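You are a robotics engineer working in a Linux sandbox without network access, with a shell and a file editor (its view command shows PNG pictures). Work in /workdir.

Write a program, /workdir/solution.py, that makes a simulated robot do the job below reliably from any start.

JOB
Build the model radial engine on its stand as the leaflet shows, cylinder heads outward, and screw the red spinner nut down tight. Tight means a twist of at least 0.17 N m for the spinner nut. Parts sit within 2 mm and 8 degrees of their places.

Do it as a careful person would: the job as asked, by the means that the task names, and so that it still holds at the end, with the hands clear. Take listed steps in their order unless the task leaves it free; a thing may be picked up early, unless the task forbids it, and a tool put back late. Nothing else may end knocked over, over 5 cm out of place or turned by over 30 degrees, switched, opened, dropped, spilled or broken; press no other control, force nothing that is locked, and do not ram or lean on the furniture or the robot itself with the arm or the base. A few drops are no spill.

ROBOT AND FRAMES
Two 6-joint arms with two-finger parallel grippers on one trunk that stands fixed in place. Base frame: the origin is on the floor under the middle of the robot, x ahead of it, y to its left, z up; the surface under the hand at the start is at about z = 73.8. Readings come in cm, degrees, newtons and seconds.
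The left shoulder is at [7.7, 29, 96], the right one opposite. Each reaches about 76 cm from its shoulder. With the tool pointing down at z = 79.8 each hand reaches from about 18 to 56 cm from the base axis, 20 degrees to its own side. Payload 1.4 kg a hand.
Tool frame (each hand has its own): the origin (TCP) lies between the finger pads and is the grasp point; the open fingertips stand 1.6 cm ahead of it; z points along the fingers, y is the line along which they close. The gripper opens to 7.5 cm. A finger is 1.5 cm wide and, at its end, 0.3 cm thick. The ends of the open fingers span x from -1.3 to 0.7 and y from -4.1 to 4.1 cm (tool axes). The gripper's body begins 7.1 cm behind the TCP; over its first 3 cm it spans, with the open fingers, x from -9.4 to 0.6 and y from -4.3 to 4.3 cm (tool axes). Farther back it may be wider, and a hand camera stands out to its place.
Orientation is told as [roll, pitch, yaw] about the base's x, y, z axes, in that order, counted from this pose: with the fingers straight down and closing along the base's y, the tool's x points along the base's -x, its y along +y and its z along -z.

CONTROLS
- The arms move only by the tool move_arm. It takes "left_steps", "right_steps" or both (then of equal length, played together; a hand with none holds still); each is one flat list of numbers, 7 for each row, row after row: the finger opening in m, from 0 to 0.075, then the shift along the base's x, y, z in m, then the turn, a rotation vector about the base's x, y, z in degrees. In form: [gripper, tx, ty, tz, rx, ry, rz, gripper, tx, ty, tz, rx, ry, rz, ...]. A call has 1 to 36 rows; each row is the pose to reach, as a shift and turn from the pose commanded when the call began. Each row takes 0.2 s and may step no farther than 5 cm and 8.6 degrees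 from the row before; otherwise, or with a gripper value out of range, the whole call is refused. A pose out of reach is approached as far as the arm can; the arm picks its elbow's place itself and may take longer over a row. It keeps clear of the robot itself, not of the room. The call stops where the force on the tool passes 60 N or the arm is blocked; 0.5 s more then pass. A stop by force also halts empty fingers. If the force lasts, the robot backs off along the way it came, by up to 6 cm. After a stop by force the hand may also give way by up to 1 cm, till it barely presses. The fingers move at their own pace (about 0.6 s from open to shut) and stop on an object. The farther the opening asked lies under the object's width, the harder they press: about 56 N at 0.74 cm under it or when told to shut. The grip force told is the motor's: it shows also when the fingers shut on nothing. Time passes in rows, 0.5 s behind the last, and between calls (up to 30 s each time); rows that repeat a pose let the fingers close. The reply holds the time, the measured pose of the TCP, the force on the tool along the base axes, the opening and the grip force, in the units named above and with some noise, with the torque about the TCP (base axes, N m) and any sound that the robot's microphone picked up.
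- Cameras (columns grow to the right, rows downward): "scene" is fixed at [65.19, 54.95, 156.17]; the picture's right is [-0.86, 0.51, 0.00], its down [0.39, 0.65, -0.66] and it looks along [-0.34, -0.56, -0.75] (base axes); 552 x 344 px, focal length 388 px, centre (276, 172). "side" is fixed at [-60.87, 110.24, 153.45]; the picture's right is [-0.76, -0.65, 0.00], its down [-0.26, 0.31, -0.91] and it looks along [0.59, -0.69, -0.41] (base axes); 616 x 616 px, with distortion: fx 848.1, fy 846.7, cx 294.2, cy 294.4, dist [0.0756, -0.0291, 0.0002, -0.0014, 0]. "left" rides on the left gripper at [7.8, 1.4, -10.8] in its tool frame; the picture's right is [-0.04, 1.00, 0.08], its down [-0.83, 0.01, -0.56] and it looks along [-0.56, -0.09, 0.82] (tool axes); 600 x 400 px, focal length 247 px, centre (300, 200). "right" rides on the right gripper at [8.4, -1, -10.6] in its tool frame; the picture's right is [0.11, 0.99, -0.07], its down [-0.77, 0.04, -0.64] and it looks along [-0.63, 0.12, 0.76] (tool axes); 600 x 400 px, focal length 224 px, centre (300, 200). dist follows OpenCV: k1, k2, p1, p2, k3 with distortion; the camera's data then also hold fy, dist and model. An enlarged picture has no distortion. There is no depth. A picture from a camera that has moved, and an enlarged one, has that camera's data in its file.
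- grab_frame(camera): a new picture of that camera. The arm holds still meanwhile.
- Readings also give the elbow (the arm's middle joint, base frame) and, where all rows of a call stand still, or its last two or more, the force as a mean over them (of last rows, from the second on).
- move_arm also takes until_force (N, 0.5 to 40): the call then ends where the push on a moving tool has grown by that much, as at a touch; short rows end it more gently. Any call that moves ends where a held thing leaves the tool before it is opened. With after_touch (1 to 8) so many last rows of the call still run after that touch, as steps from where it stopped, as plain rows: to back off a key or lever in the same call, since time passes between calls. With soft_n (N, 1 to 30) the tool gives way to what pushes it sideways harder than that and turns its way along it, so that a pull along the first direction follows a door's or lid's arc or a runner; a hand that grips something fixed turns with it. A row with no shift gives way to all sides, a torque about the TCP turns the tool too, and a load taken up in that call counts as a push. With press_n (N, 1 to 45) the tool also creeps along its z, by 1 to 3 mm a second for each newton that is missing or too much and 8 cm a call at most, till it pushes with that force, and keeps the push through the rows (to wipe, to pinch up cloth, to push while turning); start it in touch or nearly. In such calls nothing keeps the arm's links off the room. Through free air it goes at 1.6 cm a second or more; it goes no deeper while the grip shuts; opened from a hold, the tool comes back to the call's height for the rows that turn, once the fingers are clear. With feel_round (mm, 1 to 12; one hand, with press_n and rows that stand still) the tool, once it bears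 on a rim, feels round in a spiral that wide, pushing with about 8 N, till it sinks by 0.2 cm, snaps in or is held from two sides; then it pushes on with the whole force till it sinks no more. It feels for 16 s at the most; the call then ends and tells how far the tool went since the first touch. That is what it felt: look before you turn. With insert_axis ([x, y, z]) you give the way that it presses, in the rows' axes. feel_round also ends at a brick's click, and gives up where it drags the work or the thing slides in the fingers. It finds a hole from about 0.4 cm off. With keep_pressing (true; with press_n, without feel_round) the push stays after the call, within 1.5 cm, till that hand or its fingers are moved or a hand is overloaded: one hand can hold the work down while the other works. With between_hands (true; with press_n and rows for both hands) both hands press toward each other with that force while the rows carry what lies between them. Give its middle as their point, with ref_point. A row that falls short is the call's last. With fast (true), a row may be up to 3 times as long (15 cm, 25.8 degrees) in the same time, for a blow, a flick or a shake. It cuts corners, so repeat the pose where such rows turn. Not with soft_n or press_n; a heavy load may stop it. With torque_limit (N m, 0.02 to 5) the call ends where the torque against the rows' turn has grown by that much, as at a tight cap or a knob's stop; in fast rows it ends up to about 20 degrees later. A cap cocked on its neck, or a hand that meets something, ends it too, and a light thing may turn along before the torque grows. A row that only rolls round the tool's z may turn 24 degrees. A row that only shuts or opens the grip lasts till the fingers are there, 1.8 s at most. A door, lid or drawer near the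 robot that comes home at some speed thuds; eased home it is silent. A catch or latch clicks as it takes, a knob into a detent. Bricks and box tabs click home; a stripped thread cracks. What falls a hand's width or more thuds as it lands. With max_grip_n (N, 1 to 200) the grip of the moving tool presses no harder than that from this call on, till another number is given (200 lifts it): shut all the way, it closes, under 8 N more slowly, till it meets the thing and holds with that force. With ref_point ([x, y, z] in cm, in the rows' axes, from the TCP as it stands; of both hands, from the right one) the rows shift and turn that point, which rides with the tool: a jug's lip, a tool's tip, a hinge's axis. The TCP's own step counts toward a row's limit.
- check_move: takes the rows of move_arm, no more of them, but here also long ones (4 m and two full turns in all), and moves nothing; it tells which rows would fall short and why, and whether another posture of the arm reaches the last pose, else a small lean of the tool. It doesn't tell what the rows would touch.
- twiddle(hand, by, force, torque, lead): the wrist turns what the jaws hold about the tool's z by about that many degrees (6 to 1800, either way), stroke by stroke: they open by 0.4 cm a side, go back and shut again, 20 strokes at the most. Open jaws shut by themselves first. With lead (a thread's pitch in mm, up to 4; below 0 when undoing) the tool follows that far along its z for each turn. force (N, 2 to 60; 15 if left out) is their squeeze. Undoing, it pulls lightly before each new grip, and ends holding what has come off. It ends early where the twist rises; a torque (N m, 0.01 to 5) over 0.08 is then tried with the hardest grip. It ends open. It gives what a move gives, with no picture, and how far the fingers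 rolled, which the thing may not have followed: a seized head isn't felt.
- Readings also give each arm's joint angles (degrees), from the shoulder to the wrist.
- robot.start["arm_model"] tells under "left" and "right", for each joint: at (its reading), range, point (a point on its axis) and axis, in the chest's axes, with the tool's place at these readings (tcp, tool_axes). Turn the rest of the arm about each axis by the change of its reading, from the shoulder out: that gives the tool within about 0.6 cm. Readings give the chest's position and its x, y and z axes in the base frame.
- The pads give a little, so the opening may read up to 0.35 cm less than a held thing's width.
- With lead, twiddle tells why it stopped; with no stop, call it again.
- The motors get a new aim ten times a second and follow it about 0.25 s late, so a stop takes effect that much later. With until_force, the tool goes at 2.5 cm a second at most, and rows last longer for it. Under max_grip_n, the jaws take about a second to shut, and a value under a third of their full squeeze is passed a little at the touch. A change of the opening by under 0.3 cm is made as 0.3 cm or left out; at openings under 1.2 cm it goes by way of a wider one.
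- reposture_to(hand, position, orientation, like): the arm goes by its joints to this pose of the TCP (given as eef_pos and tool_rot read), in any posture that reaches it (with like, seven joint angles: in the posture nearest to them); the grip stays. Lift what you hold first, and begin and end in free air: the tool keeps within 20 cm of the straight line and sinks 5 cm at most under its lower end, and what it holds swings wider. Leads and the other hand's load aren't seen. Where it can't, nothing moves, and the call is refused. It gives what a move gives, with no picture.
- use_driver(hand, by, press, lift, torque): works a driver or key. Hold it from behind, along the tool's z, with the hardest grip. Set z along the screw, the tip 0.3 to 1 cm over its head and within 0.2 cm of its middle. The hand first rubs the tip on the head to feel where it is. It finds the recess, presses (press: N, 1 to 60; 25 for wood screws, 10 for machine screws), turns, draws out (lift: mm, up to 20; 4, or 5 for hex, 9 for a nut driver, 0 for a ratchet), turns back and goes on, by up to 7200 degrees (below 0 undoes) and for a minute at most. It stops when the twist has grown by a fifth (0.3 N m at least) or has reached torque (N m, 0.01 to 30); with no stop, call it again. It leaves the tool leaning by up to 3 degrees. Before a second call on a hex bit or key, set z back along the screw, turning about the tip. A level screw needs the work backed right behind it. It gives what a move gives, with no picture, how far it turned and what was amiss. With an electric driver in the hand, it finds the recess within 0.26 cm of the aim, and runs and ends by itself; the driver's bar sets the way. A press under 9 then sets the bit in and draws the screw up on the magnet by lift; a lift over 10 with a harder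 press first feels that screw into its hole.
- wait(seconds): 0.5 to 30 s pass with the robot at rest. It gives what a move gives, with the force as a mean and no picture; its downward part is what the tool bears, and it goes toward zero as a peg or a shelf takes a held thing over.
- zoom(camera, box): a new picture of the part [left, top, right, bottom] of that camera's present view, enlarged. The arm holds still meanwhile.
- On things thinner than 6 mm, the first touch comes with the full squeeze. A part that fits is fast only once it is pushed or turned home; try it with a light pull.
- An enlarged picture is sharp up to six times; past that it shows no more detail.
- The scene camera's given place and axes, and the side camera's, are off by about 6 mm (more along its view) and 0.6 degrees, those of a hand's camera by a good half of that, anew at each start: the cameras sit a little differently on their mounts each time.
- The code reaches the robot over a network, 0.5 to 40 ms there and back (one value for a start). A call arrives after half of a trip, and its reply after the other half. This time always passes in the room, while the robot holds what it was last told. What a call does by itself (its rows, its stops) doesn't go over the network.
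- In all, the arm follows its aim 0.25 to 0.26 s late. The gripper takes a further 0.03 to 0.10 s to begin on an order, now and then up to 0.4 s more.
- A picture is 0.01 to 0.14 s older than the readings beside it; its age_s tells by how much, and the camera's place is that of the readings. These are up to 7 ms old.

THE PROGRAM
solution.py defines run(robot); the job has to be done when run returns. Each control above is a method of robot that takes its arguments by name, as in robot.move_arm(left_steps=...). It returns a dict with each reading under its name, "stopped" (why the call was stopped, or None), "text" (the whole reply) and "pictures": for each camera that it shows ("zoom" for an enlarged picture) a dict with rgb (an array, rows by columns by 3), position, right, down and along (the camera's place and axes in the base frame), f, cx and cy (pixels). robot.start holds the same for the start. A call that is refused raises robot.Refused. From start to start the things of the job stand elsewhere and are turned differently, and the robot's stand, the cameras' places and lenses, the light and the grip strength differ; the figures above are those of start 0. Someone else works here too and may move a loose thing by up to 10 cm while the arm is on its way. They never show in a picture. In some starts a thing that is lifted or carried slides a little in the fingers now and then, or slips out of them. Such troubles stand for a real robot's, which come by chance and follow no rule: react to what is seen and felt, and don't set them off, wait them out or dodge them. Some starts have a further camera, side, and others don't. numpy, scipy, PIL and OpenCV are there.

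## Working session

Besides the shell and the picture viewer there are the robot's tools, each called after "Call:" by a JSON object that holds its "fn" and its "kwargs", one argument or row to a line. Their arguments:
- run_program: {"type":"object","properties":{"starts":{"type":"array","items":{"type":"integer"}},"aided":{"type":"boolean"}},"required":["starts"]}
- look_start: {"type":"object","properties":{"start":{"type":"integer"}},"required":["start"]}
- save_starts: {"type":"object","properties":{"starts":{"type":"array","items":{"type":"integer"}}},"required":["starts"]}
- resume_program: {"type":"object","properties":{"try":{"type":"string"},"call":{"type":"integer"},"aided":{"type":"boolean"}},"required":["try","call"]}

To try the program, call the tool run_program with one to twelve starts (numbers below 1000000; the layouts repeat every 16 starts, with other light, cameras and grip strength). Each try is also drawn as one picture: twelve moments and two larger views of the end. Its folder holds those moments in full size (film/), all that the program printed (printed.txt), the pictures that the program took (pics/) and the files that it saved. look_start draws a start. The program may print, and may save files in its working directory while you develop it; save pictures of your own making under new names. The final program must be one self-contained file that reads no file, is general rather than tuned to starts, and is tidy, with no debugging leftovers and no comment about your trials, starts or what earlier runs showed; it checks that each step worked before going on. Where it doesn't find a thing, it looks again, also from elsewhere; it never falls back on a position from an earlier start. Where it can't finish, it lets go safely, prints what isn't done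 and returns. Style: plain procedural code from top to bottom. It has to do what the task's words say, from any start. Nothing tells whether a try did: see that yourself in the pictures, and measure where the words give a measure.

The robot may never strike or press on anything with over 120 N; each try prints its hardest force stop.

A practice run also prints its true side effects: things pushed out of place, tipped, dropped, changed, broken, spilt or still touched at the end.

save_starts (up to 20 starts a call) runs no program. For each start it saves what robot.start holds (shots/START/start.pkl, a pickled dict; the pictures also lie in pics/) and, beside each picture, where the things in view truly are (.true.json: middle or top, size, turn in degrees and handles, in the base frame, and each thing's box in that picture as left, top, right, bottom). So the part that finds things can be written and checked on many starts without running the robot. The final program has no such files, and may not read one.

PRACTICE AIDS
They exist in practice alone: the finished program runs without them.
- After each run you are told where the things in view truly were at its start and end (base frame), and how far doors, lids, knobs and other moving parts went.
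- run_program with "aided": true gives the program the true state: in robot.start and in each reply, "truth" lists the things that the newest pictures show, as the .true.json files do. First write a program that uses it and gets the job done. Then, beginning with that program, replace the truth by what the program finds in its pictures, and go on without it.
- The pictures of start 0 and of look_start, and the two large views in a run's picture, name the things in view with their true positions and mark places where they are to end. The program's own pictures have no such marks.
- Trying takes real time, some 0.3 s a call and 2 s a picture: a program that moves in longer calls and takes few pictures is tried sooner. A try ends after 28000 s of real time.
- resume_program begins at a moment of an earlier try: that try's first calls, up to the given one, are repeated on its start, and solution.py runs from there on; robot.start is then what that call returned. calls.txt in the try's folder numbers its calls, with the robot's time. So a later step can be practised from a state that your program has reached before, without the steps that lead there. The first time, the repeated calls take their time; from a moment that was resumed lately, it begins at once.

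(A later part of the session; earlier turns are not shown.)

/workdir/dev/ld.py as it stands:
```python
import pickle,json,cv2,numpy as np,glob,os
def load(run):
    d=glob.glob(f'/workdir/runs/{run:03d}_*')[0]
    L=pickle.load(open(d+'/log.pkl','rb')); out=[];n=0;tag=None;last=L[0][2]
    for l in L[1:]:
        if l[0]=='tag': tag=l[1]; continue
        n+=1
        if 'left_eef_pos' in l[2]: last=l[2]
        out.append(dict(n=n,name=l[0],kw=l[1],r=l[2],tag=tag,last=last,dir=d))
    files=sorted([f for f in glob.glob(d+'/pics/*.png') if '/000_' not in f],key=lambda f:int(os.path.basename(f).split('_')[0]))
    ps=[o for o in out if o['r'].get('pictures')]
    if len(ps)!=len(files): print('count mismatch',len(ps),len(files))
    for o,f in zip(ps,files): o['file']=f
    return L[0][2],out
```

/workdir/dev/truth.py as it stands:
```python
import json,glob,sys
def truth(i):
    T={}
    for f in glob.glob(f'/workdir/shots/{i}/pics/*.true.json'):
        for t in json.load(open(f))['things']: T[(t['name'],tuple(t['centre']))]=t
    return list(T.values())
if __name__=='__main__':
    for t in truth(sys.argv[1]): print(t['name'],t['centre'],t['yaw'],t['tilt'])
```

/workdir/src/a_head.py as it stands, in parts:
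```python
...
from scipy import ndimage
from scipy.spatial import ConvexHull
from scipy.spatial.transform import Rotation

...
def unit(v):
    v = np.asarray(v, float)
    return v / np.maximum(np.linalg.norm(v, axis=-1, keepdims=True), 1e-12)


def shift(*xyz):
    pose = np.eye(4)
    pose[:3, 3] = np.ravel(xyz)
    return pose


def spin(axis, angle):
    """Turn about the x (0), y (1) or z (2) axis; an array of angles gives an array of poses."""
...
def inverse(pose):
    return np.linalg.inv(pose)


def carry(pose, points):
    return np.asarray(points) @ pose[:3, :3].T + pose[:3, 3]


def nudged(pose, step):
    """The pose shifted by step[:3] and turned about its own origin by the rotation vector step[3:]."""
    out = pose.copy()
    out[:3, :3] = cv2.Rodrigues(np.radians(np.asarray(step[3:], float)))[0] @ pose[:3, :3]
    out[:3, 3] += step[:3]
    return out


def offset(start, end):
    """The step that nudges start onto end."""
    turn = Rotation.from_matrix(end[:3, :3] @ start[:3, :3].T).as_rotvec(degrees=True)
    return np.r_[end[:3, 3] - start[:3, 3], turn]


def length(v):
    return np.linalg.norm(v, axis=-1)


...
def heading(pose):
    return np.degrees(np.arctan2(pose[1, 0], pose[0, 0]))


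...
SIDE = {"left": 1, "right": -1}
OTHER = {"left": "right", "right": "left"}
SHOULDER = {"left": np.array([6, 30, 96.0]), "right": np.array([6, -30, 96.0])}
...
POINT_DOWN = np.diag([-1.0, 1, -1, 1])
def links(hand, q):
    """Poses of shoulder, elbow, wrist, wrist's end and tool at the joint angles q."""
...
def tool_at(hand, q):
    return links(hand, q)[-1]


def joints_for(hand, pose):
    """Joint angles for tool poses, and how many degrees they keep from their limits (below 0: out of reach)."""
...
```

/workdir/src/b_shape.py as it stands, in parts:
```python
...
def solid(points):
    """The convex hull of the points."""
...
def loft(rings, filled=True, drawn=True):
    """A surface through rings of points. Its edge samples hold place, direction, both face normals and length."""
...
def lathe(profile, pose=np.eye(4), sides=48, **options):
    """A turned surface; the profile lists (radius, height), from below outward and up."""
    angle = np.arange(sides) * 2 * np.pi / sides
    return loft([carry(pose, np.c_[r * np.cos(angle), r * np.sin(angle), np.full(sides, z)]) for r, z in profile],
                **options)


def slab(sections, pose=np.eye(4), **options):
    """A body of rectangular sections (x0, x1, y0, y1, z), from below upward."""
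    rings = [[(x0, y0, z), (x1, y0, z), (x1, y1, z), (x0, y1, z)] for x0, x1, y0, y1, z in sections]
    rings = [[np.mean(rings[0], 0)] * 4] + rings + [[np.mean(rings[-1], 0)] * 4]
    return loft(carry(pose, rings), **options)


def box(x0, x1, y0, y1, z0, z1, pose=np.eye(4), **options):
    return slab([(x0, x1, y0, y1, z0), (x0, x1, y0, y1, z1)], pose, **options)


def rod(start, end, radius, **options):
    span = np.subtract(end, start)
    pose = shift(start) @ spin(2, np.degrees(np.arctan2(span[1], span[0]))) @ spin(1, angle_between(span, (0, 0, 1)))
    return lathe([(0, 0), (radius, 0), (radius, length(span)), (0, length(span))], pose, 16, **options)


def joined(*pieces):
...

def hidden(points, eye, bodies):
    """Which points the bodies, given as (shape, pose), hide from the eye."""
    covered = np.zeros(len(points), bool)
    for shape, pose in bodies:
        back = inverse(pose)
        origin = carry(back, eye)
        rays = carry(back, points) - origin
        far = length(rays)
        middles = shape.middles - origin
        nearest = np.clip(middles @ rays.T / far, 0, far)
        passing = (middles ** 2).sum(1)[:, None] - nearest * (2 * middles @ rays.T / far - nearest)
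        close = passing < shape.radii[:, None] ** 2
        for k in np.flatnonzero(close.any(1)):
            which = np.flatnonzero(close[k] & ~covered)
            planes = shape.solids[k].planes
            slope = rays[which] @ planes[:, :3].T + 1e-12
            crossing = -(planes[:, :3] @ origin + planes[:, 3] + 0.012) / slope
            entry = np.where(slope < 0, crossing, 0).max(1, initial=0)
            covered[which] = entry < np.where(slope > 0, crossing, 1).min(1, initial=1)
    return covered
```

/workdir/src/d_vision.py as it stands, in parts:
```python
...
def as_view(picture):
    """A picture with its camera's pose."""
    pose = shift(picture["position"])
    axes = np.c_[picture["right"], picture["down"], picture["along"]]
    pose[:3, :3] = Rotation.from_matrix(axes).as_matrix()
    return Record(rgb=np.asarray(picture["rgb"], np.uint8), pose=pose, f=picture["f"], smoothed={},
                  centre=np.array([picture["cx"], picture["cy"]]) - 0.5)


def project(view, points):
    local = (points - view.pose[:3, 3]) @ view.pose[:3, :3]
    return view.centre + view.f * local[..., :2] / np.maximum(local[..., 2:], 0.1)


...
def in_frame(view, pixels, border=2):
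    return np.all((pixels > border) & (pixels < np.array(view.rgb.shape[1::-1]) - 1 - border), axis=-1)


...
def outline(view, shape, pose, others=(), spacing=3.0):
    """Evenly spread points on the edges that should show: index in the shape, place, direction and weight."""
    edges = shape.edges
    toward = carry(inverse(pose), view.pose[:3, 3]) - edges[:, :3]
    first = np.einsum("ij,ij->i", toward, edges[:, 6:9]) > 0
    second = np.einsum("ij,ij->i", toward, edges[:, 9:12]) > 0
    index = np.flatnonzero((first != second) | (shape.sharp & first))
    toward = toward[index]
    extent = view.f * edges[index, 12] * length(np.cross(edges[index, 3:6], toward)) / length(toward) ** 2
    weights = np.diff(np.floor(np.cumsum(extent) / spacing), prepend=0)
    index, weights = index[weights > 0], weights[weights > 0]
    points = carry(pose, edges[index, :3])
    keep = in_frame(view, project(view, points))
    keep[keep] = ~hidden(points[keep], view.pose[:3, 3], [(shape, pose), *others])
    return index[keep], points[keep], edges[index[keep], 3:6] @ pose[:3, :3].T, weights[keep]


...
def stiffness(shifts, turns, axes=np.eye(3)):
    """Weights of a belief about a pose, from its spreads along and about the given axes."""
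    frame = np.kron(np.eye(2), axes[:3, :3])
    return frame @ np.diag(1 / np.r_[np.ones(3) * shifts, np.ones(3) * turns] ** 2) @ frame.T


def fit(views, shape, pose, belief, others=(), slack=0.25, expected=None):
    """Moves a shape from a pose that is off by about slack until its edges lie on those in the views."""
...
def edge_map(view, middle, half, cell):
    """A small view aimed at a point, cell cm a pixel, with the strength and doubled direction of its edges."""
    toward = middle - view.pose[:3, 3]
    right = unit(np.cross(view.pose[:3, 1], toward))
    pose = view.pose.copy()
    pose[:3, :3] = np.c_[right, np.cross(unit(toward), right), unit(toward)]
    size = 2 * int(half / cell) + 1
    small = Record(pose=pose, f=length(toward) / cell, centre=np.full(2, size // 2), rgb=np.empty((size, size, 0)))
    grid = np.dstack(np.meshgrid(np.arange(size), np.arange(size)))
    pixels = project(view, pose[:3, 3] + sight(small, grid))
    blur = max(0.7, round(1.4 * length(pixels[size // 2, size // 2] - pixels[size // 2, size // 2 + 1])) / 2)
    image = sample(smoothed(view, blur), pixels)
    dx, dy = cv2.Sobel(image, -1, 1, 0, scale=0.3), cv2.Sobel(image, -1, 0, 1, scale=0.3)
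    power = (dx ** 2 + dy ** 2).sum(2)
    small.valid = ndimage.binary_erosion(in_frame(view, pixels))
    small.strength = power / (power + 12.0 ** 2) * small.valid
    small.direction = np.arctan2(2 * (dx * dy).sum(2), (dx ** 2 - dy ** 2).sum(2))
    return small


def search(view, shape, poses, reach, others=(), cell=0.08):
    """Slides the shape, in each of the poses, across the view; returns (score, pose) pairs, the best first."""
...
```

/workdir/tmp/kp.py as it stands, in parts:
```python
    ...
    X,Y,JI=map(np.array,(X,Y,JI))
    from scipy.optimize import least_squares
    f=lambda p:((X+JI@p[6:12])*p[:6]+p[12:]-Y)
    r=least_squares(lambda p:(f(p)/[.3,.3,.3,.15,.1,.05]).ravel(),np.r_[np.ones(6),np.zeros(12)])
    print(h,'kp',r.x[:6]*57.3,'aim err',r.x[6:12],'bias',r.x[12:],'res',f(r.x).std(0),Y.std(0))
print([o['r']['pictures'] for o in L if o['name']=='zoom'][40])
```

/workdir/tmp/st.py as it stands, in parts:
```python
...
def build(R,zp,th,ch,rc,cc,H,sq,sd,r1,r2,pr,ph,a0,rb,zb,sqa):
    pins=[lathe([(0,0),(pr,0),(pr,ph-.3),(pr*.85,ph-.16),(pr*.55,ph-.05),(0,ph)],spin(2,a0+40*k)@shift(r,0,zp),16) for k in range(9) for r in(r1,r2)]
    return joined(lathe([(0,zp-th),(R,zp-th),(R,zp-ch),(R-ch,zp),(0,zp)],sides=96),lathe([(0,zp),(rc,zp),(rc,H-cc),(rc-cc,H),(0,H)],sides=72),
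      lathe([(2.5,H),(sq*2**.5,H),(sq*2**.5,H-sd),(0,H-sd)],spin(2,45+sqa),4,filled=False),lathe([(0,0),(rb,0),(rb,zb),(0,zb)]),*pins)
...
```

View /workdir/tmp/m.png

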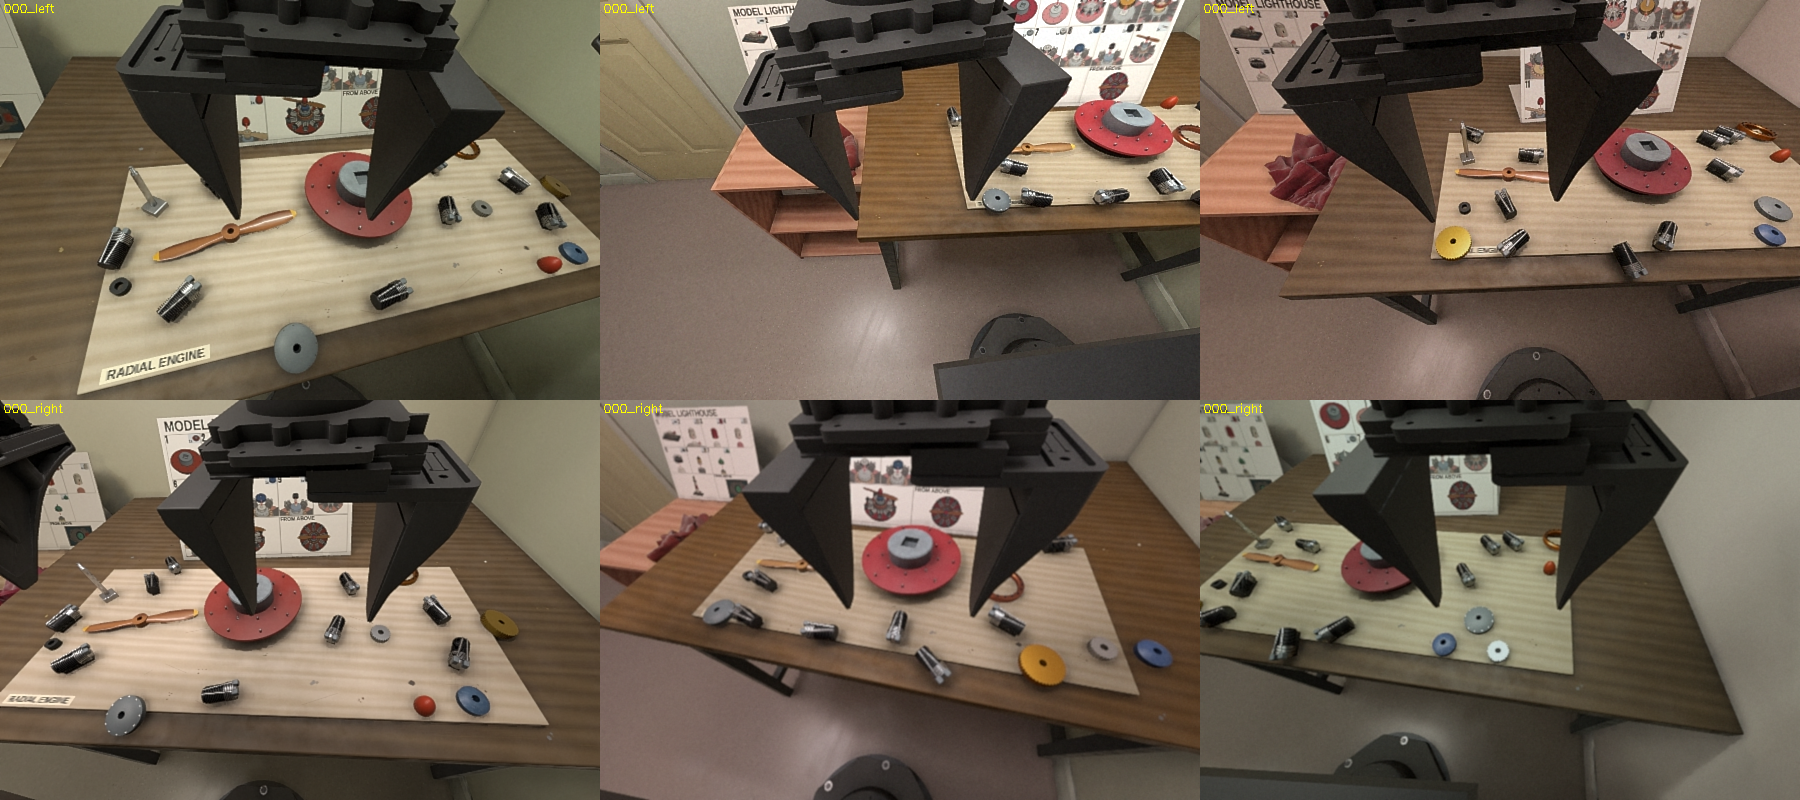

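```bash
cd /workdir && df -h . | tail -1; du -sh runs; cat > tmp/z.py <<'E'
exec(open('/workdir/dev/base.py').read())
s0,L=load(6)
for o in [o for o in L if o['name']=='zoom'][38:52]:
    c=o['kw']['camera']; p0=s0['pictures'][c]; p=o['r']['pictures']['zoom']; b=o['kw']['box']; k=p['f']/p0['f']
    print(c,np.round(b,2),round(600/k,2),round(b[2]-b[0],2),round(p0['cx']-p['cx']/k,2),round(p0['cy']-p['cy']/k,2),cv2.imread(o['file']).shape,p0['f'])
E
python tmp/z.py; cat runs/006_start2/calls.txt | sed -n 28,36p | cut -c1-200
```

```text
/dev/vda        252G  2.2G   79G   3% /
257M	runs
left [ 73.05  90.91 383.37 297.79] 310.34 310.32 73.09 90.92 (400, 600, 3) 235.6
left [222.3    0.   540.7  212.27] 318.45 318.4 222.3 0.01 (400, 600, 3) 235.6
left [ 96.07  25.18 418.25 239.97] 322.22 322.18 96.09 25.19 (400, 600, 3) 235.6
left [140.28   0.   429.46 192.79] 289.2 289.18 140.31 0.02 (400, 600, 3) 235.6
left [177.6   93.71 429.47 261.62] 251.89 251.87 177.62 93.7 (400, 600, 3) 235.6
left [ 82.49  40.92 365.33 229.48] 282.89 282.84 82.46 40.92 (400, 600, 3) 235.6
left [  0.   0. 600. 400.] 600.0 600.0 0.0 0.0 (400, 600, 3) 235.6
left [179.86  27.57 424.09 190.4 ] 244.19 244.23 179.9 27.6 (400, 600, 3) 235.6
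left [137.23   0.   431.13 195.94] 293.89 293.91 137.19 0.01 (400, 600, 3) 235.6
left [ 68.09  43.26 335.29 221.39] 267.17 267.19 68.14 43.3 (400, 600, 3) 235.6
left [ 89.88   0.   452.21 241.55] 362.37 362.33 89.89 0.03 (400, 600, 3) 235.6
left [160.88   0.   600.   292.75] 439.14 439.12 160.86 -0.03 (400, 600, 3) 235.6
left [146.91   0.   463.24 210.89] 316.31 316.33 146.9 0.04 (400, 600, 3) 235.6
left [126.64   5.66 401.2  188.7 ] 274.59 274.56 126.6 5.68 (400, 600, 3) 235.6
28 5.0 s zoom
29 5.0 s grab_frame
30 5.0 s zoom
31 5.0 s grab_frame
32 5.1 s zoom
33 5.1 s grab_frame
34 5.1 s zoom
35 5.1 s grab_frame
36 5.1 s zoom
```

```bash
cd /workdir && python - <<'E'
s=open('src/b_shape.py').read()
s=s.replace('''def hidden(points, eye, bodies):''','''def scaled(shape, factor):
    solids = [Record(planes=one.planes * (1, 1, 1, factor), corners=one.corners * factor, middle=one.middle * factor,
                     radius=one.radius * factor) for one in shape.solids]
    return joined(Record(edges=shape.edges * np.r_[[factor] * 3, np.ones(9), factor], solids=solids))


def skin(shape, spacing):
    """Points spread over the surface of a shape's solids."""
    points = [one.corners for one in shape.solids]
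    for one in shape.solids:
        for triangle in one.corners[ConvexHull(one.corners).simplices]:
            n = int(2 * np.ptp(triangle, axis=0).max() / spacing) + 1
            points.append(np.array([(i, j, n - i - j) for i in range(n + 1) for j in range(n + 1 - i)]) @ triangle / n)
    points = np.vstack(points)
    return points[np.unique((points / spacing).round(), axis=0, return_index=True)[1]]


def distances(points, bodies, reach):
    """How far each point is from the bodies, given as (shape, pose): reach at the most, below 0 inside."""
    nearest = np.full(len(points), float(reach))
    for shape, pose in bodies:
        apart = points - carry(pose, shape.hull.middle)
        index = np.flatnonzero(np.einsum("ij,ij->i", apart, apart) < (shape.hull.radius + reach) ** 2)
        if len(index):
            local = (points[index] - pose[:3, 3]) @ pose[:3, :3]
            close = cdist(shape.middles, local) < shape.radii[:, None] + reach
            for k in np.flatnonzero(close.any(1)):
                planes, which = shape.solids[k].planes, index[close[k]]
                nearest[which] = np.minimum(nearest[which], (planes[:, :3] @ local[close[k]].T + planes[:, 3:]).max(0))
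    return nearest


def hidden(points, eye, bodies):''').replace('"""Which points the bodies, given as (shape, pose), hide from the eye."""','"""Which points the bodies hide from the eye."""')
open('src/b_shape.py','w').write(s)
s=open('src/a_head.py').read()
s=s.replace("from scipy.spatial import ConvexHull\n","from scipy.optimize import least_squares\nfrom scipy.spatial import ConvexHull\nfrom scipy.spatial.distance import cdist\n")
open('src/a_head.py','w').write(s)
E
cat > src/c_models.py <<'E'


# ---------------------------------------------------------------- the kit and the gripper, at nominal size

PLATE_RADIUS, PLATE_TOP, CASE_TOP, SOCKET_DEPTH, PIN_HEIGHT = 9.7, 3.161, 6.0, 1.2, 0.66
SHAFT_LENGTH, BORE, CYLINDER_OUT, BARREL_HEIGHT = 9.79, 0.525, 7.18, 1.6
PIN_ANGLES = 10 + 40 * np.arange(9)


def stand_shape():
    pin = [(0, 0), (0.23, 0), (0.23, 0.36), (0.195, 0.5), (0.126, 0.61), (0, PIN_HEIGHT)]
    floor = CASE_TOP - SOCKET_DEPTH
    return joined(lathe([(0, 0), (7.74, 0), (7.74, 0.95), (0, 0.95)]),
                  lathe([(0, 2.67), (PLATE_RADIUS, 2.67), (PLATE_RADIUS, PLATE_TOP), (0, PLATE_TOP)], sides=96),
                  lathe([(0, PLATE_TOP), (4.223, PLATE_TOP), (4.223, CASE_TOP), (0, CASE_TOP)], sides=72),
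                  lathe([(2.5, CASE_TOP), (2.04, CASE_TOP), (2.04, floor), (0, floor)], spin(2, 45), 4, filled=False),
                  *[lathe(pin, spin(2, angle) @ shift(out, 0, PLATE_TOP), 16)
                    for angle, out in product(PIN_ANGLES, (5.517, 8.43))])


def crankshaft_shape():
    return joined(box(-1.39, 1.39, -1.39, 1.39, 0, 1.2), lathe([(0, 1.2), (0.497, 1.2), (0.497, 8.6), (0.283, 8.82)]),
                  lathe([(0.283, 8.82), (0.283, 9.69), (0.2, SHAFT_LENGTH), (0, SHAFT_LENGTH)], sides=24))


def rocker_shape(side):
    around = np.radians(np.add.outer([0, 90, 180, 270], [0, 30, 60, 90]).ravel())
    corners = (2.2, 0.7 * side) + np.repeat([(0.3, 0.2), (-0.3, 0.2), (-0.3, -0.2), (0.3, -0.2)], 4, 0)
    levels = [(0.002, 1.906), (0.095, 1.931), (0.165, 2.0), (0.19, 2.096), (0.19, 2.75), (0.165, 2.845),
              (0.095, 2.915), (0.002, 2.94)]
    rings = [np.c_[corners + r * np.c_[np.cos(around), np.sin(around)], np.full(16, z)] for r, z in levels]
    return loft([[rings[0].mean(0)] * 16, *rings, [rings[-1].mean(0)] * 16])


def cylinder_shape(fine):
    """The head points along x."""
    axis = shift(0, 0, BARREL_HEIGHT) @ spin(1, 90)
    profiles = [[(0, -2.7), (1.086, -2.7), (1.086, -2.489), (0, -2.489)],
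                [(0, 1.91), (1.08, 1.91), (0.896, 2.304), (0, 2.304)]]
    if fine:
        fins = [(-2.39 + 0.24 * k, 1.236) for k in range(13)] + [(0.61 + 0.24 * k, 1.388) for k in range(6)]
        profiles += [[(0, x), (r, x), (r, x + 0.1), (0, x + 0.1)] for x, r in fins]
        profiles += [[(0.971, -2.489), (0.971, 0.61)], [(1.113, 0.61), (1.113, 1.91)]]
    else:
        profiles += [[(1.236, -2.39), (1.236, 0.61)], [(0, 0.61), (1.388, 0.61), (1.388, 1.91), (0, 1.91)]]
    return joined(box(-2.397, 1.993, -0.795, 0.795, 0, 0.693), *[lathe(profile, axis, 32) for profile in profiles],
                  *[rod((-2.609, 0.298 * side, 2.86), (1.9, 0.709 * side, 2.933), 0.06) for side in (1, -1)],
                  rocker_shape(1), rocker_shape(-1))


def disc_shape(*rim):
    return joined(lathe([(BORE, 0), (rim[0][0], 0), *rim, (BORE, rim[-1][1]), (BORE, 0)]))


def gear_shape(root, tip, height, teeth):
    angle = np.add.outer(np.arange(teeth), [-0.29, -0.28, 0.28, 0.29]).ravel() * 2 * np.pi / teeth
    rim = np.tile([root, tip, tip, root], teeth)
    rings = [np.c_[r * np.cos(angle), r * np.sin(angle), np.full(len(angle), z)]
             for r, z in ((BORE, 0), (rim, 0), (rim, height), (BORE, height), (BORE, 0))]
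    return joined(loft(rings, filled=False), lathe([(root, 0), (root, height)], drawn=False))


def ring_shape(fine):
    turns = spin(2, np.arange(0, 360, 20))
    stud = [(0, 1.045), (0.188, 1.045), (0.188, 1.288), (0, 1.288)]
    wall = [(3.007, 0), (4, 0), (4, 0.904), (3.859, 1.045), (3.148, 1.045), (3.007, 0.904), (3.007, 0), (4, 0)]
    return joined(lathe(wall, sides=72, filled=False),
                  *[box(3.04, 3.92, -0.62, 0.62, 0, 0.95, turn, drawn=False) for turn in turns],
                  *[lathe(stud, turn @ shift(3.508, 0, 0), 12) for turn in turns if fine])


def propeller_shape():
    around = np.arange(24) * np.pi / 12
    sections = [(1.1, 0.748, 0.45, 24), (2.99, 0.852, 0.35, 22), (5.44, 1.292, 0.15, 14), (8.47, 1.237, 0.1, 11),
                (10.42, 0.863, 0.1, 9), (11.23, 0.307, 0.05, 9), (11.23, 0, 0, 0)]
    rings = [carry(shift(x, 0, 0.7) @ spin(0, twist), np.c_[0 * around, wide * np.cos(around), thick * np.sin(around)])
             for x, wide, thick, twist in sections]
    return joined(disc_shape((1.4, 1.4)), loft(rings), loft(carry(spin(2, 180), rings)))


def nut_shape():
    return joined(lathe([(0, 0), (1.306, 0), (1.306, 0.971), (1.171, 1.65), (0.824, 2.3), (0.06, 2.95), (0, 2.95)]))


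def finger_shape():
    """The finger on the tool's +y side, with the gripper shut."""
    sections = [(-6.232, 0.608, 0.34, 2.277, -4.7), (-2.888, 0.619, 0.095, 0.741, -1.045),
                (-0.611, 0.625, 0, 0.296, 1.45), (-0.361, 0.475, 0.02, 0.216, 1.6), (0.175, 0.175, 0.1, 0.1, 1.6)]
    rings = [[(x0, y0, z), (x1, y0, z), (x1, y1, z), (x0, min(y1, 1.04), z)] for x0, x1, y0, y1, z in sections]
    return joined(loft(rings, filled=False), loft(rings[:2], drawn=False), loft(rings[1:], drawn=False),
                  slab([(-9.8, 0.6, 0.3, 2.3, -6.9), (-9.8, 0.6, 0.3, 2.3, -5.2), (-6.2, 0.6, 0.34, 2.27, -4.7)],
                       drawn=False))


FINGER = finger_shape()
MIRROR = np.diag([1.0, -1, 1, 1])
PALM = joined(box(-9.4, 0.6, -4.3, 4.3, -10, -7.1), rod((-4.4, 0, -10), (-4.4, 0, -20), 3.0))
WRIST_MOTORS = skin(joined(rod((3, 0, 6.5), (-11, 0, 6.5), 3.5), rod((0, -4, 0), (0, 4, 0), 3.8)), 1.6)


def gripper_bodies(tool, gap):
    return [(PALM, tool), (FINGER, tool @ shift(0, gap / 2, 0)), (FINGER, tool @ MIRROR @ shift(0, gap / 2, 0))]
E
cat > src/f_motion.py <<'E'


# ---------------------------------------------------------------- moving the arms

OPEN = 7.5
DRAG = np.array([0.2, 0.8, 0.35, 0.45, 0.4, 0.35])
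FINGER_SKIN = np.vstack([skin(Record(solids=[one]), spacing) for one, spacing in zip(FINGER.solids, (0.7, 0.35, 1.2))])


def new_arm(hand, start):
    """What is known of an arm: its camera's mount, its joints' offsets, and the lag that friction gives them."""
    mount = inverse(read_pose(start, hand)) @ as_view(start["pictures"][hand]).pose
    camera = joined(box(-1.4, 1.4, -1.4, 1.4, -2.8, 0.2, mount), rod(carry(mount, (0, 0, -1.3)), (-4.4, 0, -13), 0.7))
    return Record(hand=hand, mount=mount, lens=as_view(start["pictures"][hand]), offsets=np.zeros(6), held=None,
                  aim=None, opening=OPEN, sag=np.zeros(6), drag=DRAG.copy(), way=np.zeros(6),
                  skin=np.vstack([skin(PALM, 1.4), skin(camera, 1.0)]))


def read_pose(reply, hand):
    pose = shift(reply[hand + "_eef_pos"])
    pose[:3, :3] = Rotation.from_euler("xyz", reply[hand + "_tool_rot"], degrees=True).as_matrix()
    return pose @ POINT_DOWN


def take_in(w, reply):
    w.reply = reply
    for hand, arm in w.arms.items():
        arm.q = joints_for(hand, read_pose(reply, hand))[0] + arm.offsets
        arm.tool = tool_at(hand, arm.q)
        arm.gap = reply[hand + "_finger_gap"]


def play(w, arm, commands, **options):
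    """Sends rows of joint angles. After a call that ended early, the pose that the arm aims at is no longer known."""
    poses = tool_at(arm.hand, np.asarray(commands) - arm.offsets)
    aim = read_pose(w.reply, arm.hand) if arm.aim is None else arm.aim
    rows = []
    for start, end in zip([aim, *poses], poses):
        step = offset(start, end)
        count = int(max(length(step[:3]) / 4.8, length(step[3:]) / 7.5)) + 1
        rows += [nudged(start, step * (k + 1) / count) for k in range(count)]
    while rows:
        steps = np.array([offset(aim, row) for row in rows[:36]])
        steps = steps[np.cumsum(length(steps[:, 3:]) > 85) == 0]
        flat = np.c_[np.full(len(steps), arm.opening / 100), steps[:, :3] / 100, steps[:, 3:]].ravel().tolist()
        take_in(w, w.robot.move_arm(**{arm.hand + "_steps": flat}, **options))
        if w.reply["stopped"] or any("out of reach" in key for key in w.reply):
            note("STOPPED", w.reply["stopped"], [(k, v) for k, v in w.reply.items() if "reach" in k])  #dev
            arm.aim = None
            return False
        aim, rows = rows[len(steps) - 1], rows[len(steps):]
    if arm.aim is not None:
        arm.aim = aim
    return True


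def renew_aim(w, arm):
    """In free air: tells the arm an absolute pose, so that the pose it aims at is known again."""
    reply = w.reply
    take_in(w, w.robot.reposture_to(hand=arm.hand, position=reply[arm.hand + "_eef_pos"],
                                    orientation=reply[arm.hand + "_tool_rot"], like=reply[arm.hand + "_joint angles"]))
    arm.aim, arm.sag = read_pose(reply, arm.hand), np.zeros(6)


def leading(arm, path, pace):
    """Rows along a path of joint angles, eased at both ends, with each joint told a little ahead of its friction."""
    path = np.vstack([arm.q, path])
    poses = tool_at(arm.hand, path)
    steps = np.array([offset(start, end) for start, end in zip(poses, poses[1:])])
    done = np.r_[0, np.cumsum(np.maximum(length(steps[:, :3]) / pace, length(steps[:, 3:]) / min(6, 4 * pace)) + 1e-9)]
    time = np.linspace(0, 1, int(1.2 * done[-1]) + 3)[1:]
    time = (time + time ** 2 * (3 - 2 * time)) / 2 * done[-1]
    rows, anchor = [], arm.q
    for row in np.transpose([np.interp(time, done, joint) for joint in path.T]):
        moving = abs(row - anchor) > 0.04
        arm.way, anchor = np.where(moving, np.sign(row - anchor), arm.way), np.where(moving, row, anchor)
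        rows.append(row + arm.sag + arm.way * arm.drag)
    return rows + rows[-1:]


def follow(w, arm, path, pace=3.0):
    """Moves through free air along a path of joint angles, and learns the joints' lag from where they come to rest."""
    before, way = arm.q, arm.way
    rows = leading(arm, path, pace)
    if not play(w, arm, rows):
        return False
    miss = np.clip(path[-1] - arm.q, -1, 1)
    reversed_nearby = (arm.way * way < 0) & (abs(arm.q - before).max() < 3)
    wider = np.clip(arm.drag + reversed_nearby * arm.way * miss / 2, 0.4 * DRAG, 1.6 * DRAG) - arm.drag
    arm.drag, arm.sag = arm.drag + wider, np.clip(arm.sag + miss - wider * arm.way, -2, 2)
    return True


def straight(arm, start, end):
    """Joint angles along the straight line between two tool poses, and the least room that they leave."""
    step = offset(start, end)
    count = int(max(length(step[:3]), length(step[3:]) / 4)) + 1
    path, room = joints_for(arm.hand, np.array([nudged(start, step * (k + 1) / count) for k in range(count)]))
    return path, room.min()


def slide(w, arm, pose, pace=1.0):
    return follow(w, arm, straight(arm, arm.tool, pose)[0], pace)


def set_fingers(w, arm, opening, **options):
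    arm.opening = float(np.clip(opening, 0, OPEN))
    take_in(w, w.robot.move_arm(**{arm.hand + "_steps": [arm.opening / 100, 0, 0, 0, 0, 0, 0] * 3}, **options))


def clearance(arm, q, opening, bodies, load=np.zeros((0, 3))):
    """How far hand, wrist and load keep from the bodies at these joint angles, beyond a margin that grows upward."""
    finger = FINGER_SKIN + (0, opening / 2, 0)
    hand = np.vstack([finger, finger * (1, -1, 1), arm.skin])
    margins = np.r_[np.interp(length(hand - (0, 0, 1.6)), (4, 9, 14), (0.1, 0.15, 0.7)), np.zeros(len(load)),
                    np.ones(len(WRIST_MOTORS))]
    _, _, wrist, _, tool = links(arm.hand, np.atleast_2d(q))
    points = np.hstack([local @ pose[:, :3, :3].transpose(0, 2, 1) + pose[:, None, :3, 3]
                        for pose, local in ((tool, np.vstack([hand, load])), (wrist, WRIST_MOTORS))])
    return (distances(points.reshape(-1, 3), bodies, 3.0).reshape(len(tool), -1) - margins).min(1)


def travel(w, arm, pose):
    """Goes to a pose by the lowest way that keeps clear of everything known."""
    ends = np.array([arm.tool, pose])
    inward = unit((SHOULDER[arm.hand] - ends[:, :3, 3]) * (1, 1, 0))
    load = carry(arm.held.in_hand, arm.held.kind.skin) if arm.held else np.zeros((0, 3))
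    bodies, best, best_path = obstacles(w), -np.inf, None
    for rise, back in sorted(product((0, 3, 6, 10, 15, 21), (0, 3, 9, 16, -5)), key=lambda way: way[0] + abs(way[1])):
        vias = ends.copy()
        vias[:, :3, 3] += back * inward * (back * (ends[:, 0, 3] - 33) > 0)[:, None]
        vias[:, 2, 3] = np.maximum(ends[:, 2, 3] + min(rise, 2), ends[:, 2, 3].min() + rise)
        (up, room), (down, other_room) = straight(arm, ends[0], vias[0]), straight(arm, vias[1], ends[1])
        if (rise or back) and min(room, other_room) < 1:
            continue
        far = joints_for(arm.hand, vias[1])[0]
        over = np.linspace(up[-1], far, int(abs(far - up[-1]) @ (0.5, 0.3, 0.3, 0.15, 0.15, 0.1)) + 2)
        path = np.vstack([arm.q, up, over, down])
        free = clearance(arm, path, arm.gap, bodies, load)
        away = length(tool_at(arm.hand, path)[:, None, :3, 3] - ends[:, :3, 3])
        spare = (free - np.minimum(1.5, (free[[0, -1]] - 0.3 + 0.15 * away).min(1))).min()
        if spare > best:
            best, best_path = spare, path[1:]
        if spare >= 0:
            break
    if best < 0: note("tight travel", best)  #dev
    return best > -1.0 and follow(w, arm, best_path, 2.5 if arm.held else 3.8)


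def park(w, arm):
    pose = shift(27, 47 * SIDE[arm.hand], 102) @ spin(2, 20 * SIDE[arm.hand]) @ POINT_DOWN
    return length(arm.tool[:3, 3] - pose[:3, 3]) < 5 or travel(w, arm, pose)
E
cat > dev/hooks.py <<'E'


import pickle, time, os
np.set_printoptions(precision=2, suppress=True, linewidth=200)
DEV = Record(t0=time.time(), calls=0, pics=0, wait=0.0, log=None, reply={})
def note(*a):
    if DEV.log is None: DEV.log = open("log.txt", "w", buffering=1)
    print(f"[{time.time()-DEV.t0:4.0f}s c{DEV.calls} p{DEV.pics}]", *[round(float(x), 2) if isinstance(x, (float, np.floating)) else x for x in a], file=DEV.log)
class Counted:
    def __init__(s, robot): s.r = robot; s.start = robot.start; s.Refused = robot.Refused
    def __getattr__(s, name):
        def f(**kw):
            t = time.time(); DEV.calls += 1
            r = getattr(s.r, name)(**kw); DEV.wait += time.time() - t; DEV.pics += len(r.get("pictures") or ())
            for k in r:
                if any(x in k for x in ("sound", "hear", "micro")): note("SOUND", k, r[k])
            return r
        return f
def dump(name, thing):
    class P(pickle.Pickler):
        def reducer_override(s, o):
            if isinstance(o, Counted): return (type(None), ())
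            if isinstance(o, Record) and hasattr(o, "smoothed"): return (Record, (), {**o.__dict__, "smoothed": {}})
            return NotImplemented
    with open(name + ".pkl", "wb") as f: P(f).dump(thing)
E
cat > dev/build.py <<'E'
#!/usr/bin/env python3
# usage: build.py [final | probe_file]
import glob,sys,re
arg=sys.argv[1] if len(sys.argv)>1 else ''
s=''.join(open(f).read() for f in sorted(glob.glob('/workdir/src/[a-z]_*.py')))
if arg=='final': s=''.join(l for l in s.splitlines(True) if not l.rstrip().endswith('#dev'))
else: s+=open('/workdir/dev/hooks.py').read()+(open(arg).read() if arg else '')
compile(s,'solution.py','exec'); open('/workdir/solution.py','w').write(s); print(len(s.splitlines()),'lines')
E
cat >> dev/base.py <<'E'
def note(*a): print(*[round(float(x), 2) if isinstance(x, (float, np.floating)) else x for x in a])
def dump(*a): pass
def undump(run,name): return pickle.load(open(glob.glob(f'/workdir/runs/{run:03d}_*/{name}.pkl')[0],'rb'))
E
cat > tmp/t1.py <<'E'
exec(open('/workdir/dev/base.py').read())
print(len(FINGER_SKIN),len(WRIST_MOTORS))
sh=stand_shape()
for i in range(16):
    d=pickle.load(open(f'shots/{i}/start.pkl','rb')); v=as_view(d['pictures']['scene']); t=time.time()
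    c=[search(v,sh,[shift(x,y,75)@shift(unit(v.pose[:3,3]-(x,y,75))*k) for k in(-5,0,5)],10,cell=.35)[0] for x in(40,56) for y in(-24,-8,8,24)]
    c.sort(key=lambda r:-r[0]); T=c[0][1]
    print(i,np.round([x[0] for x in c[:4]],2),T[:3,3]-[t['centre'] for t in truth(i) if 'stand' in t['name']][0],round(time.time()-t,2))
E
python tmp/t1.py
```

```text
394 251
0 [0.38 0.31 0.29 0.14] [ 0.533 -0.064 -4.314] 0.1
1 [0.39 0.21 0.2  0.13] [1.543 4.314 0.196] 0.1
2 [0.43 0.36 0.17 0.12] [-0.39 -0.23 -3.5 ] 0.1
3 [0.38 0.38 0.13 0.11] [-0.535  0.492 -1.091] 0.1
4 [0.37 0.34 0.34 0.18] [-0.959 -0.868 -4.077] 0.1
5 [0.41 0.14 0.13 0.12] [ 0.852  1.49  -1.384] 0.1
6 [0.4  0.31 0.12 0.11] [-1.88   2.766  0.381] 0.1
7 [0.39 0.34 0.23 0.14] [ 1.805  2.888 -2.524] 0.1
8 [0.38 0.31 0.27 0.22] [-0.549  2.286 -2.117] 0.1
9 [0.3  0.22 0.12 0.11] [ 3.544 -3.584 -8.564] 0.1
10 [0.12 0.11 0.1  0.1 ] [ -3.012  27.99  -12.113] 0.09
11 [0.39 0.39 0.09 0.09] [-0.751 -0.775 -4.886] 0.09
12 [0.38 0.33 0.3  0.12] [-0.363 -0.057 -2.873] 0.09
13 [0.41 0.4  0.12 0.11] [ 1.082  3.454 -1.108] 0.09
14 [0.4  0.31 0.1  0.1 ] [-2.985 -3.723 -8.44 ] 0.1
15 [0.36 0.34 0.25 0.13] [-1.162 -0.839 -4.824] 0.1
```

```bash
cd /workdir && cat > src/g_looking.py <<'E'


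# ---------------------------------------------------------------- taking pictures, and measuring the robot by the stand

def zoomed(w, arm, left, top, width):
    height = width * arm.lens.rgb.shape[0] / arm.lens.rgb.shape[1]
    part = [float(edge) for edge in (left, top, left + width, top + height)]
    view = as_view(w.robot.zoom(camera=arm.hand, box=part)["pictures"]["zoom"])
    view.pose, view.hand, view.readings = arm.tool @ arm.mount, arm.hand, arm.q - arm.offsets
    view.own = gripper_bodies(arm.tool, arm.gap)
    return view


def close_up(w, arm, point, radius):
    """A picture by the hand's camera of what lies within a radius of a point."""
    arm.lens.pose = arm.tool @ arm.mount
    full = np.array(arm.lens.rgb.shape[1::-1])
    depth = max(1, carry(inverse(arm.lens.pose), point)[2])
    size = full * np.clip(2 * radius * arm.lens.f / depth / full[1], 1 / 6, 1)
    left, top = np.clip(project(arm.lens, np.asarray(point)) - size / 2, 0, full - size)
    return zoomed(w, arm, left, top, size[0])


def panorama(w, arm):
    """The two thirds of the camera's view that the gripper leaves mostly free, at three times the detail."""
    height, width = np.divide(arm.lens.rgb.shape[:2], 3)
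    tiles = [[zoomed(w, arm, column * width, row * height, width) for column in range(3)] for row in range(2)]
    tiles[0][0].rgb = np.vstack([np.hstack([tile.rgb for tile in row]) for row in tiles])
    return tiles[0][0]


def scene_view(w):
    return as_view(w.robot.grab_frame(camera="scene")["pictures"]["scene"])


def aim_camera(w, arm, point, distance, bearing, tilt):
    """Brings the hand's camera to see a point from about that distance and bearing, with the tool tilted so."""
    line = arm.mount[:3, :3] @ unit((0, -0.3, 1))
    changes = product((0, -5, 5, -10, 10, 20), range(-60, 61, 15), range(-16, 41, 8))
    for farther, turn, more in sorted(changes, key=lambda change: length(np.divide(change, (6, 20, 10)))):
        pose = spin(2, bearing + turn) @ spin(1, -tilt - more) @ POINT_DOWN
        pose[:3, 3] = point - pose[:3, :3] @ (arm.mount[:3, 3] + (distance + farther) * line)
        q, room = joints_for(arm.hand, pose)
        if room > 4 and clearance(arm, q, arm.gap, obstacles(w))[0] > 1.8:
            return travel(w, arm, pose)
    return False


def spot_stand(w, views):
    """The stand's rough place, from the view that shows it best."""
    found = []
    for view, x, y in product(views, (32, 46, 60), range(-35, 36, 14)):
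        if in_frame(view, project(view, np.array([x, y, 78]))):
            back = (view.pose[:3, 3] - (x, y, 75)) * 0.04
            found.append(search(view, w.stand_shape, [shift((x, y, 75) + k * back) for k in range(-2, 3)], 9,
                                cell=0.35)[0])
    score, pose = max(found, key=lambda one: one[0])
    note("stand spotted", score, pose[:3, 3])  #dev
    return pose if score > 0.2 else None


def measure_stand(w, view, turned=True):
    """Fits the stand in a view whose own pose is only roughly known; its turn is searched for where it's unknown."""
    back = (view.pose[:3, 3] - w.stand[:3, 3]) * 0.03
    poses = [shift(k * back) @ w.stand for k in range(-4, 5)]
    result = fit([view], w.stand_shape, search(view, w.stand_shape, poses, 9, cell=0.25)[0][1], stiffness(3, 4),
                 slack=0.4)
    if not turned:
        turns = search(view, w.stand_shape, result.pose @ spin(2, np.arange(0, 360, 2)), 0.1, cell=0.1)
        result = max([fit([view], w.stand_shape, pose, stiffness(3, 4), slack=0.1) for _, pose in turns[:4]],
                     key=lambda one: one.support)
    return result


def measure_mount(arm, views):
    """Corrects the camera's place on the gripper by where it sees the fingers."""
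    views = [Record(**{**vars(view), "pose": arm.mount, "own": []}) for view in views]
    pair = [FINGER.edges * np.r_[np.tile((1, side, 1), 4), 1] + np.eye(13)[1] * side * arm.gap / 2 for side in (1, -1)]
    shape = joined(*[Record(edges=edges, solids=[solid(edges[abs(edges[:, 2] - z) < half, :3])
                                                 for z, half in ((-2.9, 1.85), (0.3, 1.35))]) for edges in pair])
    depths = [shift(unit(arm.mount[:3, 3]) * k) for k in np.arange(-1.2, 1.3, 0.2)]
    starts = [pose for view in views[:2] for _, pose in search(view, shape, depths, 1.0)[:2]]
    result = max([fit(views, shape, pose, stiffness(0.3, 0.35), slack=0.12, expected=np.eye(4)) for pose in starts],
                 key=lambda one: one.support)
    note("mount", arm.hand, offset(np.eye(4), result.pose), result.support)  #dev
    arm.mount = inverse(result.pose) @ arm.mount


def calibrate(w, views):
    """Finds the joints' offsets, the stand's pose and the kit's size that explain all sightings of the stand."""
    sightings = []
    for view in views:
        result = measure_stand(w, view)
        note("sighting", view.hand, result.support, result.seen, offset(w.stand, result.pose))  #dev
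        if result.support > 0.6 and result.seen > 200:
            seen = inverse(view.pose) @ result.pose
            from_tool = w.arms[view.hand].mount @ seen
            rates = np.array([offset(*tool_at(view.hand, [view.readings, view.readings + play_]) @ from_tool)
                              for play_ in 0.12 * np.eye(6)])
            doubt = rates.T @ rates + 4 * inverse(result.weights) + np.diag([0.04] * 3 + [0.1] * 3) ** 2
            sightings.append((view, seen, inverse(np.linalg.cholesky(doubt))))
    if min(sum(view.hand == hand for view, _, _ in sightings) for hand in SIDE) < 3:
        return False
    spreads = np.r_[5, 5, 2, 0.01, 0.01, 10, 0.06, np.tile([1, 1, 1, 2, 2, 2, 0.25, 0.25, 0.25], 2)]
    values = least_squares(calibration_misses, np.zeros(25), loss="soft_l1", args=(w, sightings, spreads))
    note("calibration", values.x * spreads, "rms", np.sqrt(np.mean(values.fun ** 2)))  #dev
    values = values.x * spreads
    w.stand = nudged(w.stand, values[:6])
    resize_kit(w, w.scale * (1 + values[6]))
    for arm, own in zip(w.arms.values(), values[7:].reshape(2, 9)):
        arm.offsets, arm.mount = own[:6], nudged(np.eye(4), np.r_[0, 0, 0, own[6:]]) @ arm.mount
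    take_in(w, w.reply)
    for view in views:
        tool = tool_at(view.hand, view.readings + w.arms[view.hand].offsets)
        view.pose, view.own = tool @ w.arms[view.hand].mount, gripper_bodies(tool, OPEN)
    return True


def calibration_misses(unknowns, w, sightings, spreads):
    values = unknowns * spreads
    stand, own = nudged(w.stand, values[:6]), dict(zip(w.arms, values[7:].reshape(2, 9)))
    misses = [unknowns]
    for view, seen, weights in sightings:
        camera = (tool_at(view.hand, view.readings + own[view.hand][:6])
                  @ nudged(np.eye(4), np.r_[0, 0, 0, own[view.hand][6:]]) @ w.arms[view.hand].mount)
        misses.append(weights @ offset(stand, camera @ shift(seen[:3, 3] * values[6]) @ seen))
    return np.concatenate(misses)
E
python - <<'E'
s=open('/workdir/src/d_vision.py').read()
s=s.replace('''f=picture["f"], smoothed={},''','''f=picture["f"], smoothed={}, own=[],''').replace('"""A picture with its camera\'s pose."""','"""A picture with its camera\'s pose; own lists the bodies of the gripper that it rides on."""')
s=s.replace("[(shape, pose), *others])","[(shape, pose), *view.own, *others])")
s=s.replace("centre=np.full(2, size // 2), rgb=np.empty((size, size, 0)))","centre=np.full(2, size // 2), own=view.own,\n                   rgb=np.empty((size, size, 0)))")
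open('/workdir/src/d_vision.py','w').write(s)
E
cat > tmp/p1.py <<'E'

def resize_kit(w,s): w.scale=s; w.stand_shape=scaled(stand_shape(),s)
BEAM=joined(box(-10,14,-43,43,80,89.5),rod((0,0,89),(0,0,160),5))
def obstacles(w):
    b=[(BEAM,np.eye(4)),(joined(box(20,90,-80,80,60,87)),np.eye(4))]
    if w.stand is not None: b.append((joined(box(0,30,-40,40,0,38)),shift(w.stand[:3,3]+(9,0,0))@spin(1,20)))
    return b
def run(robot):
    robot=Counted(robot)
    w=Record(robot=robot,arms={h:new_arm(h,robot.start) for h in SIDE},stand=None); resize_kit(w,1); take_in(w,robot.start)
    views=[]
    for arm in w.arms.values():
        s=SIDE[arm.hand]; q=arm.q
        renew_aim(w,arm); note('renew',arm.q-q,w.reply['t'])
        travel(w,arm,shift(32,24*s,110)@spin(2,-20*s)@spin(1,-20)@POINT_DOWN)
        views.append(panorama(w,arm))
    scene=scene_view(w)
    w.stand=spot_stand(w,views)
    r=max([measure_stand(w,v,False) for v in views],key=lambda r:r.support); w.stand=shift(r.pose[:3,3])@spin(2,heading(r.pose)); note(w.stand[:3,3],heading(w.stand),r.support)
    for arm in w.arms.values():
        s=SIDE[arm.hand]; park(w,w.arms[OTHER[arm.hand]])
        for dy,D,az,t in((22,48,0,0),(8,48,-55,10),(0,32,-80,20),(0,30,-25,25),(0,34,25,25),(-8,46,15,5)):
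            ok=aim_camera(w,arm,w.stand[:3,3]+((-3,s*dy,0) if dy else (0,0,3)),D,az*s,t); note('view',ok,arm.q,arm.sag)
            views.append(panorama(w,arm) if dy else close_up(w,arm,w.stand[:3,3]+(0,0,3),14))
    for arm in w.arms.values(): measure_mount(arm,[arm.lens]+[v for v in views if v.hand==arm.hand][:3])
    calibrate(w,views); note(w.stand[:3,3],heading(w.stand),w.scale*19.4)
    arm=w.arms['right']; P=w.stand[:3,3]+(25,0,14)
    aim_camera(w,arm,P,58,5,35); leaf=panorama(w,arm)
    park(w,arm); scene2=scene_view(w)
    dump('survey',dict(w=w,views=views,scene=[scene,scene2],leaf=leaf)); note('wait',DEV.wait)
    print(w.stand[:3,3],round(heading(w.stand),1),round(w.scale*19.4,2))
E
python dev/build.py tmp/p1.py
```

```text
844 lines
```

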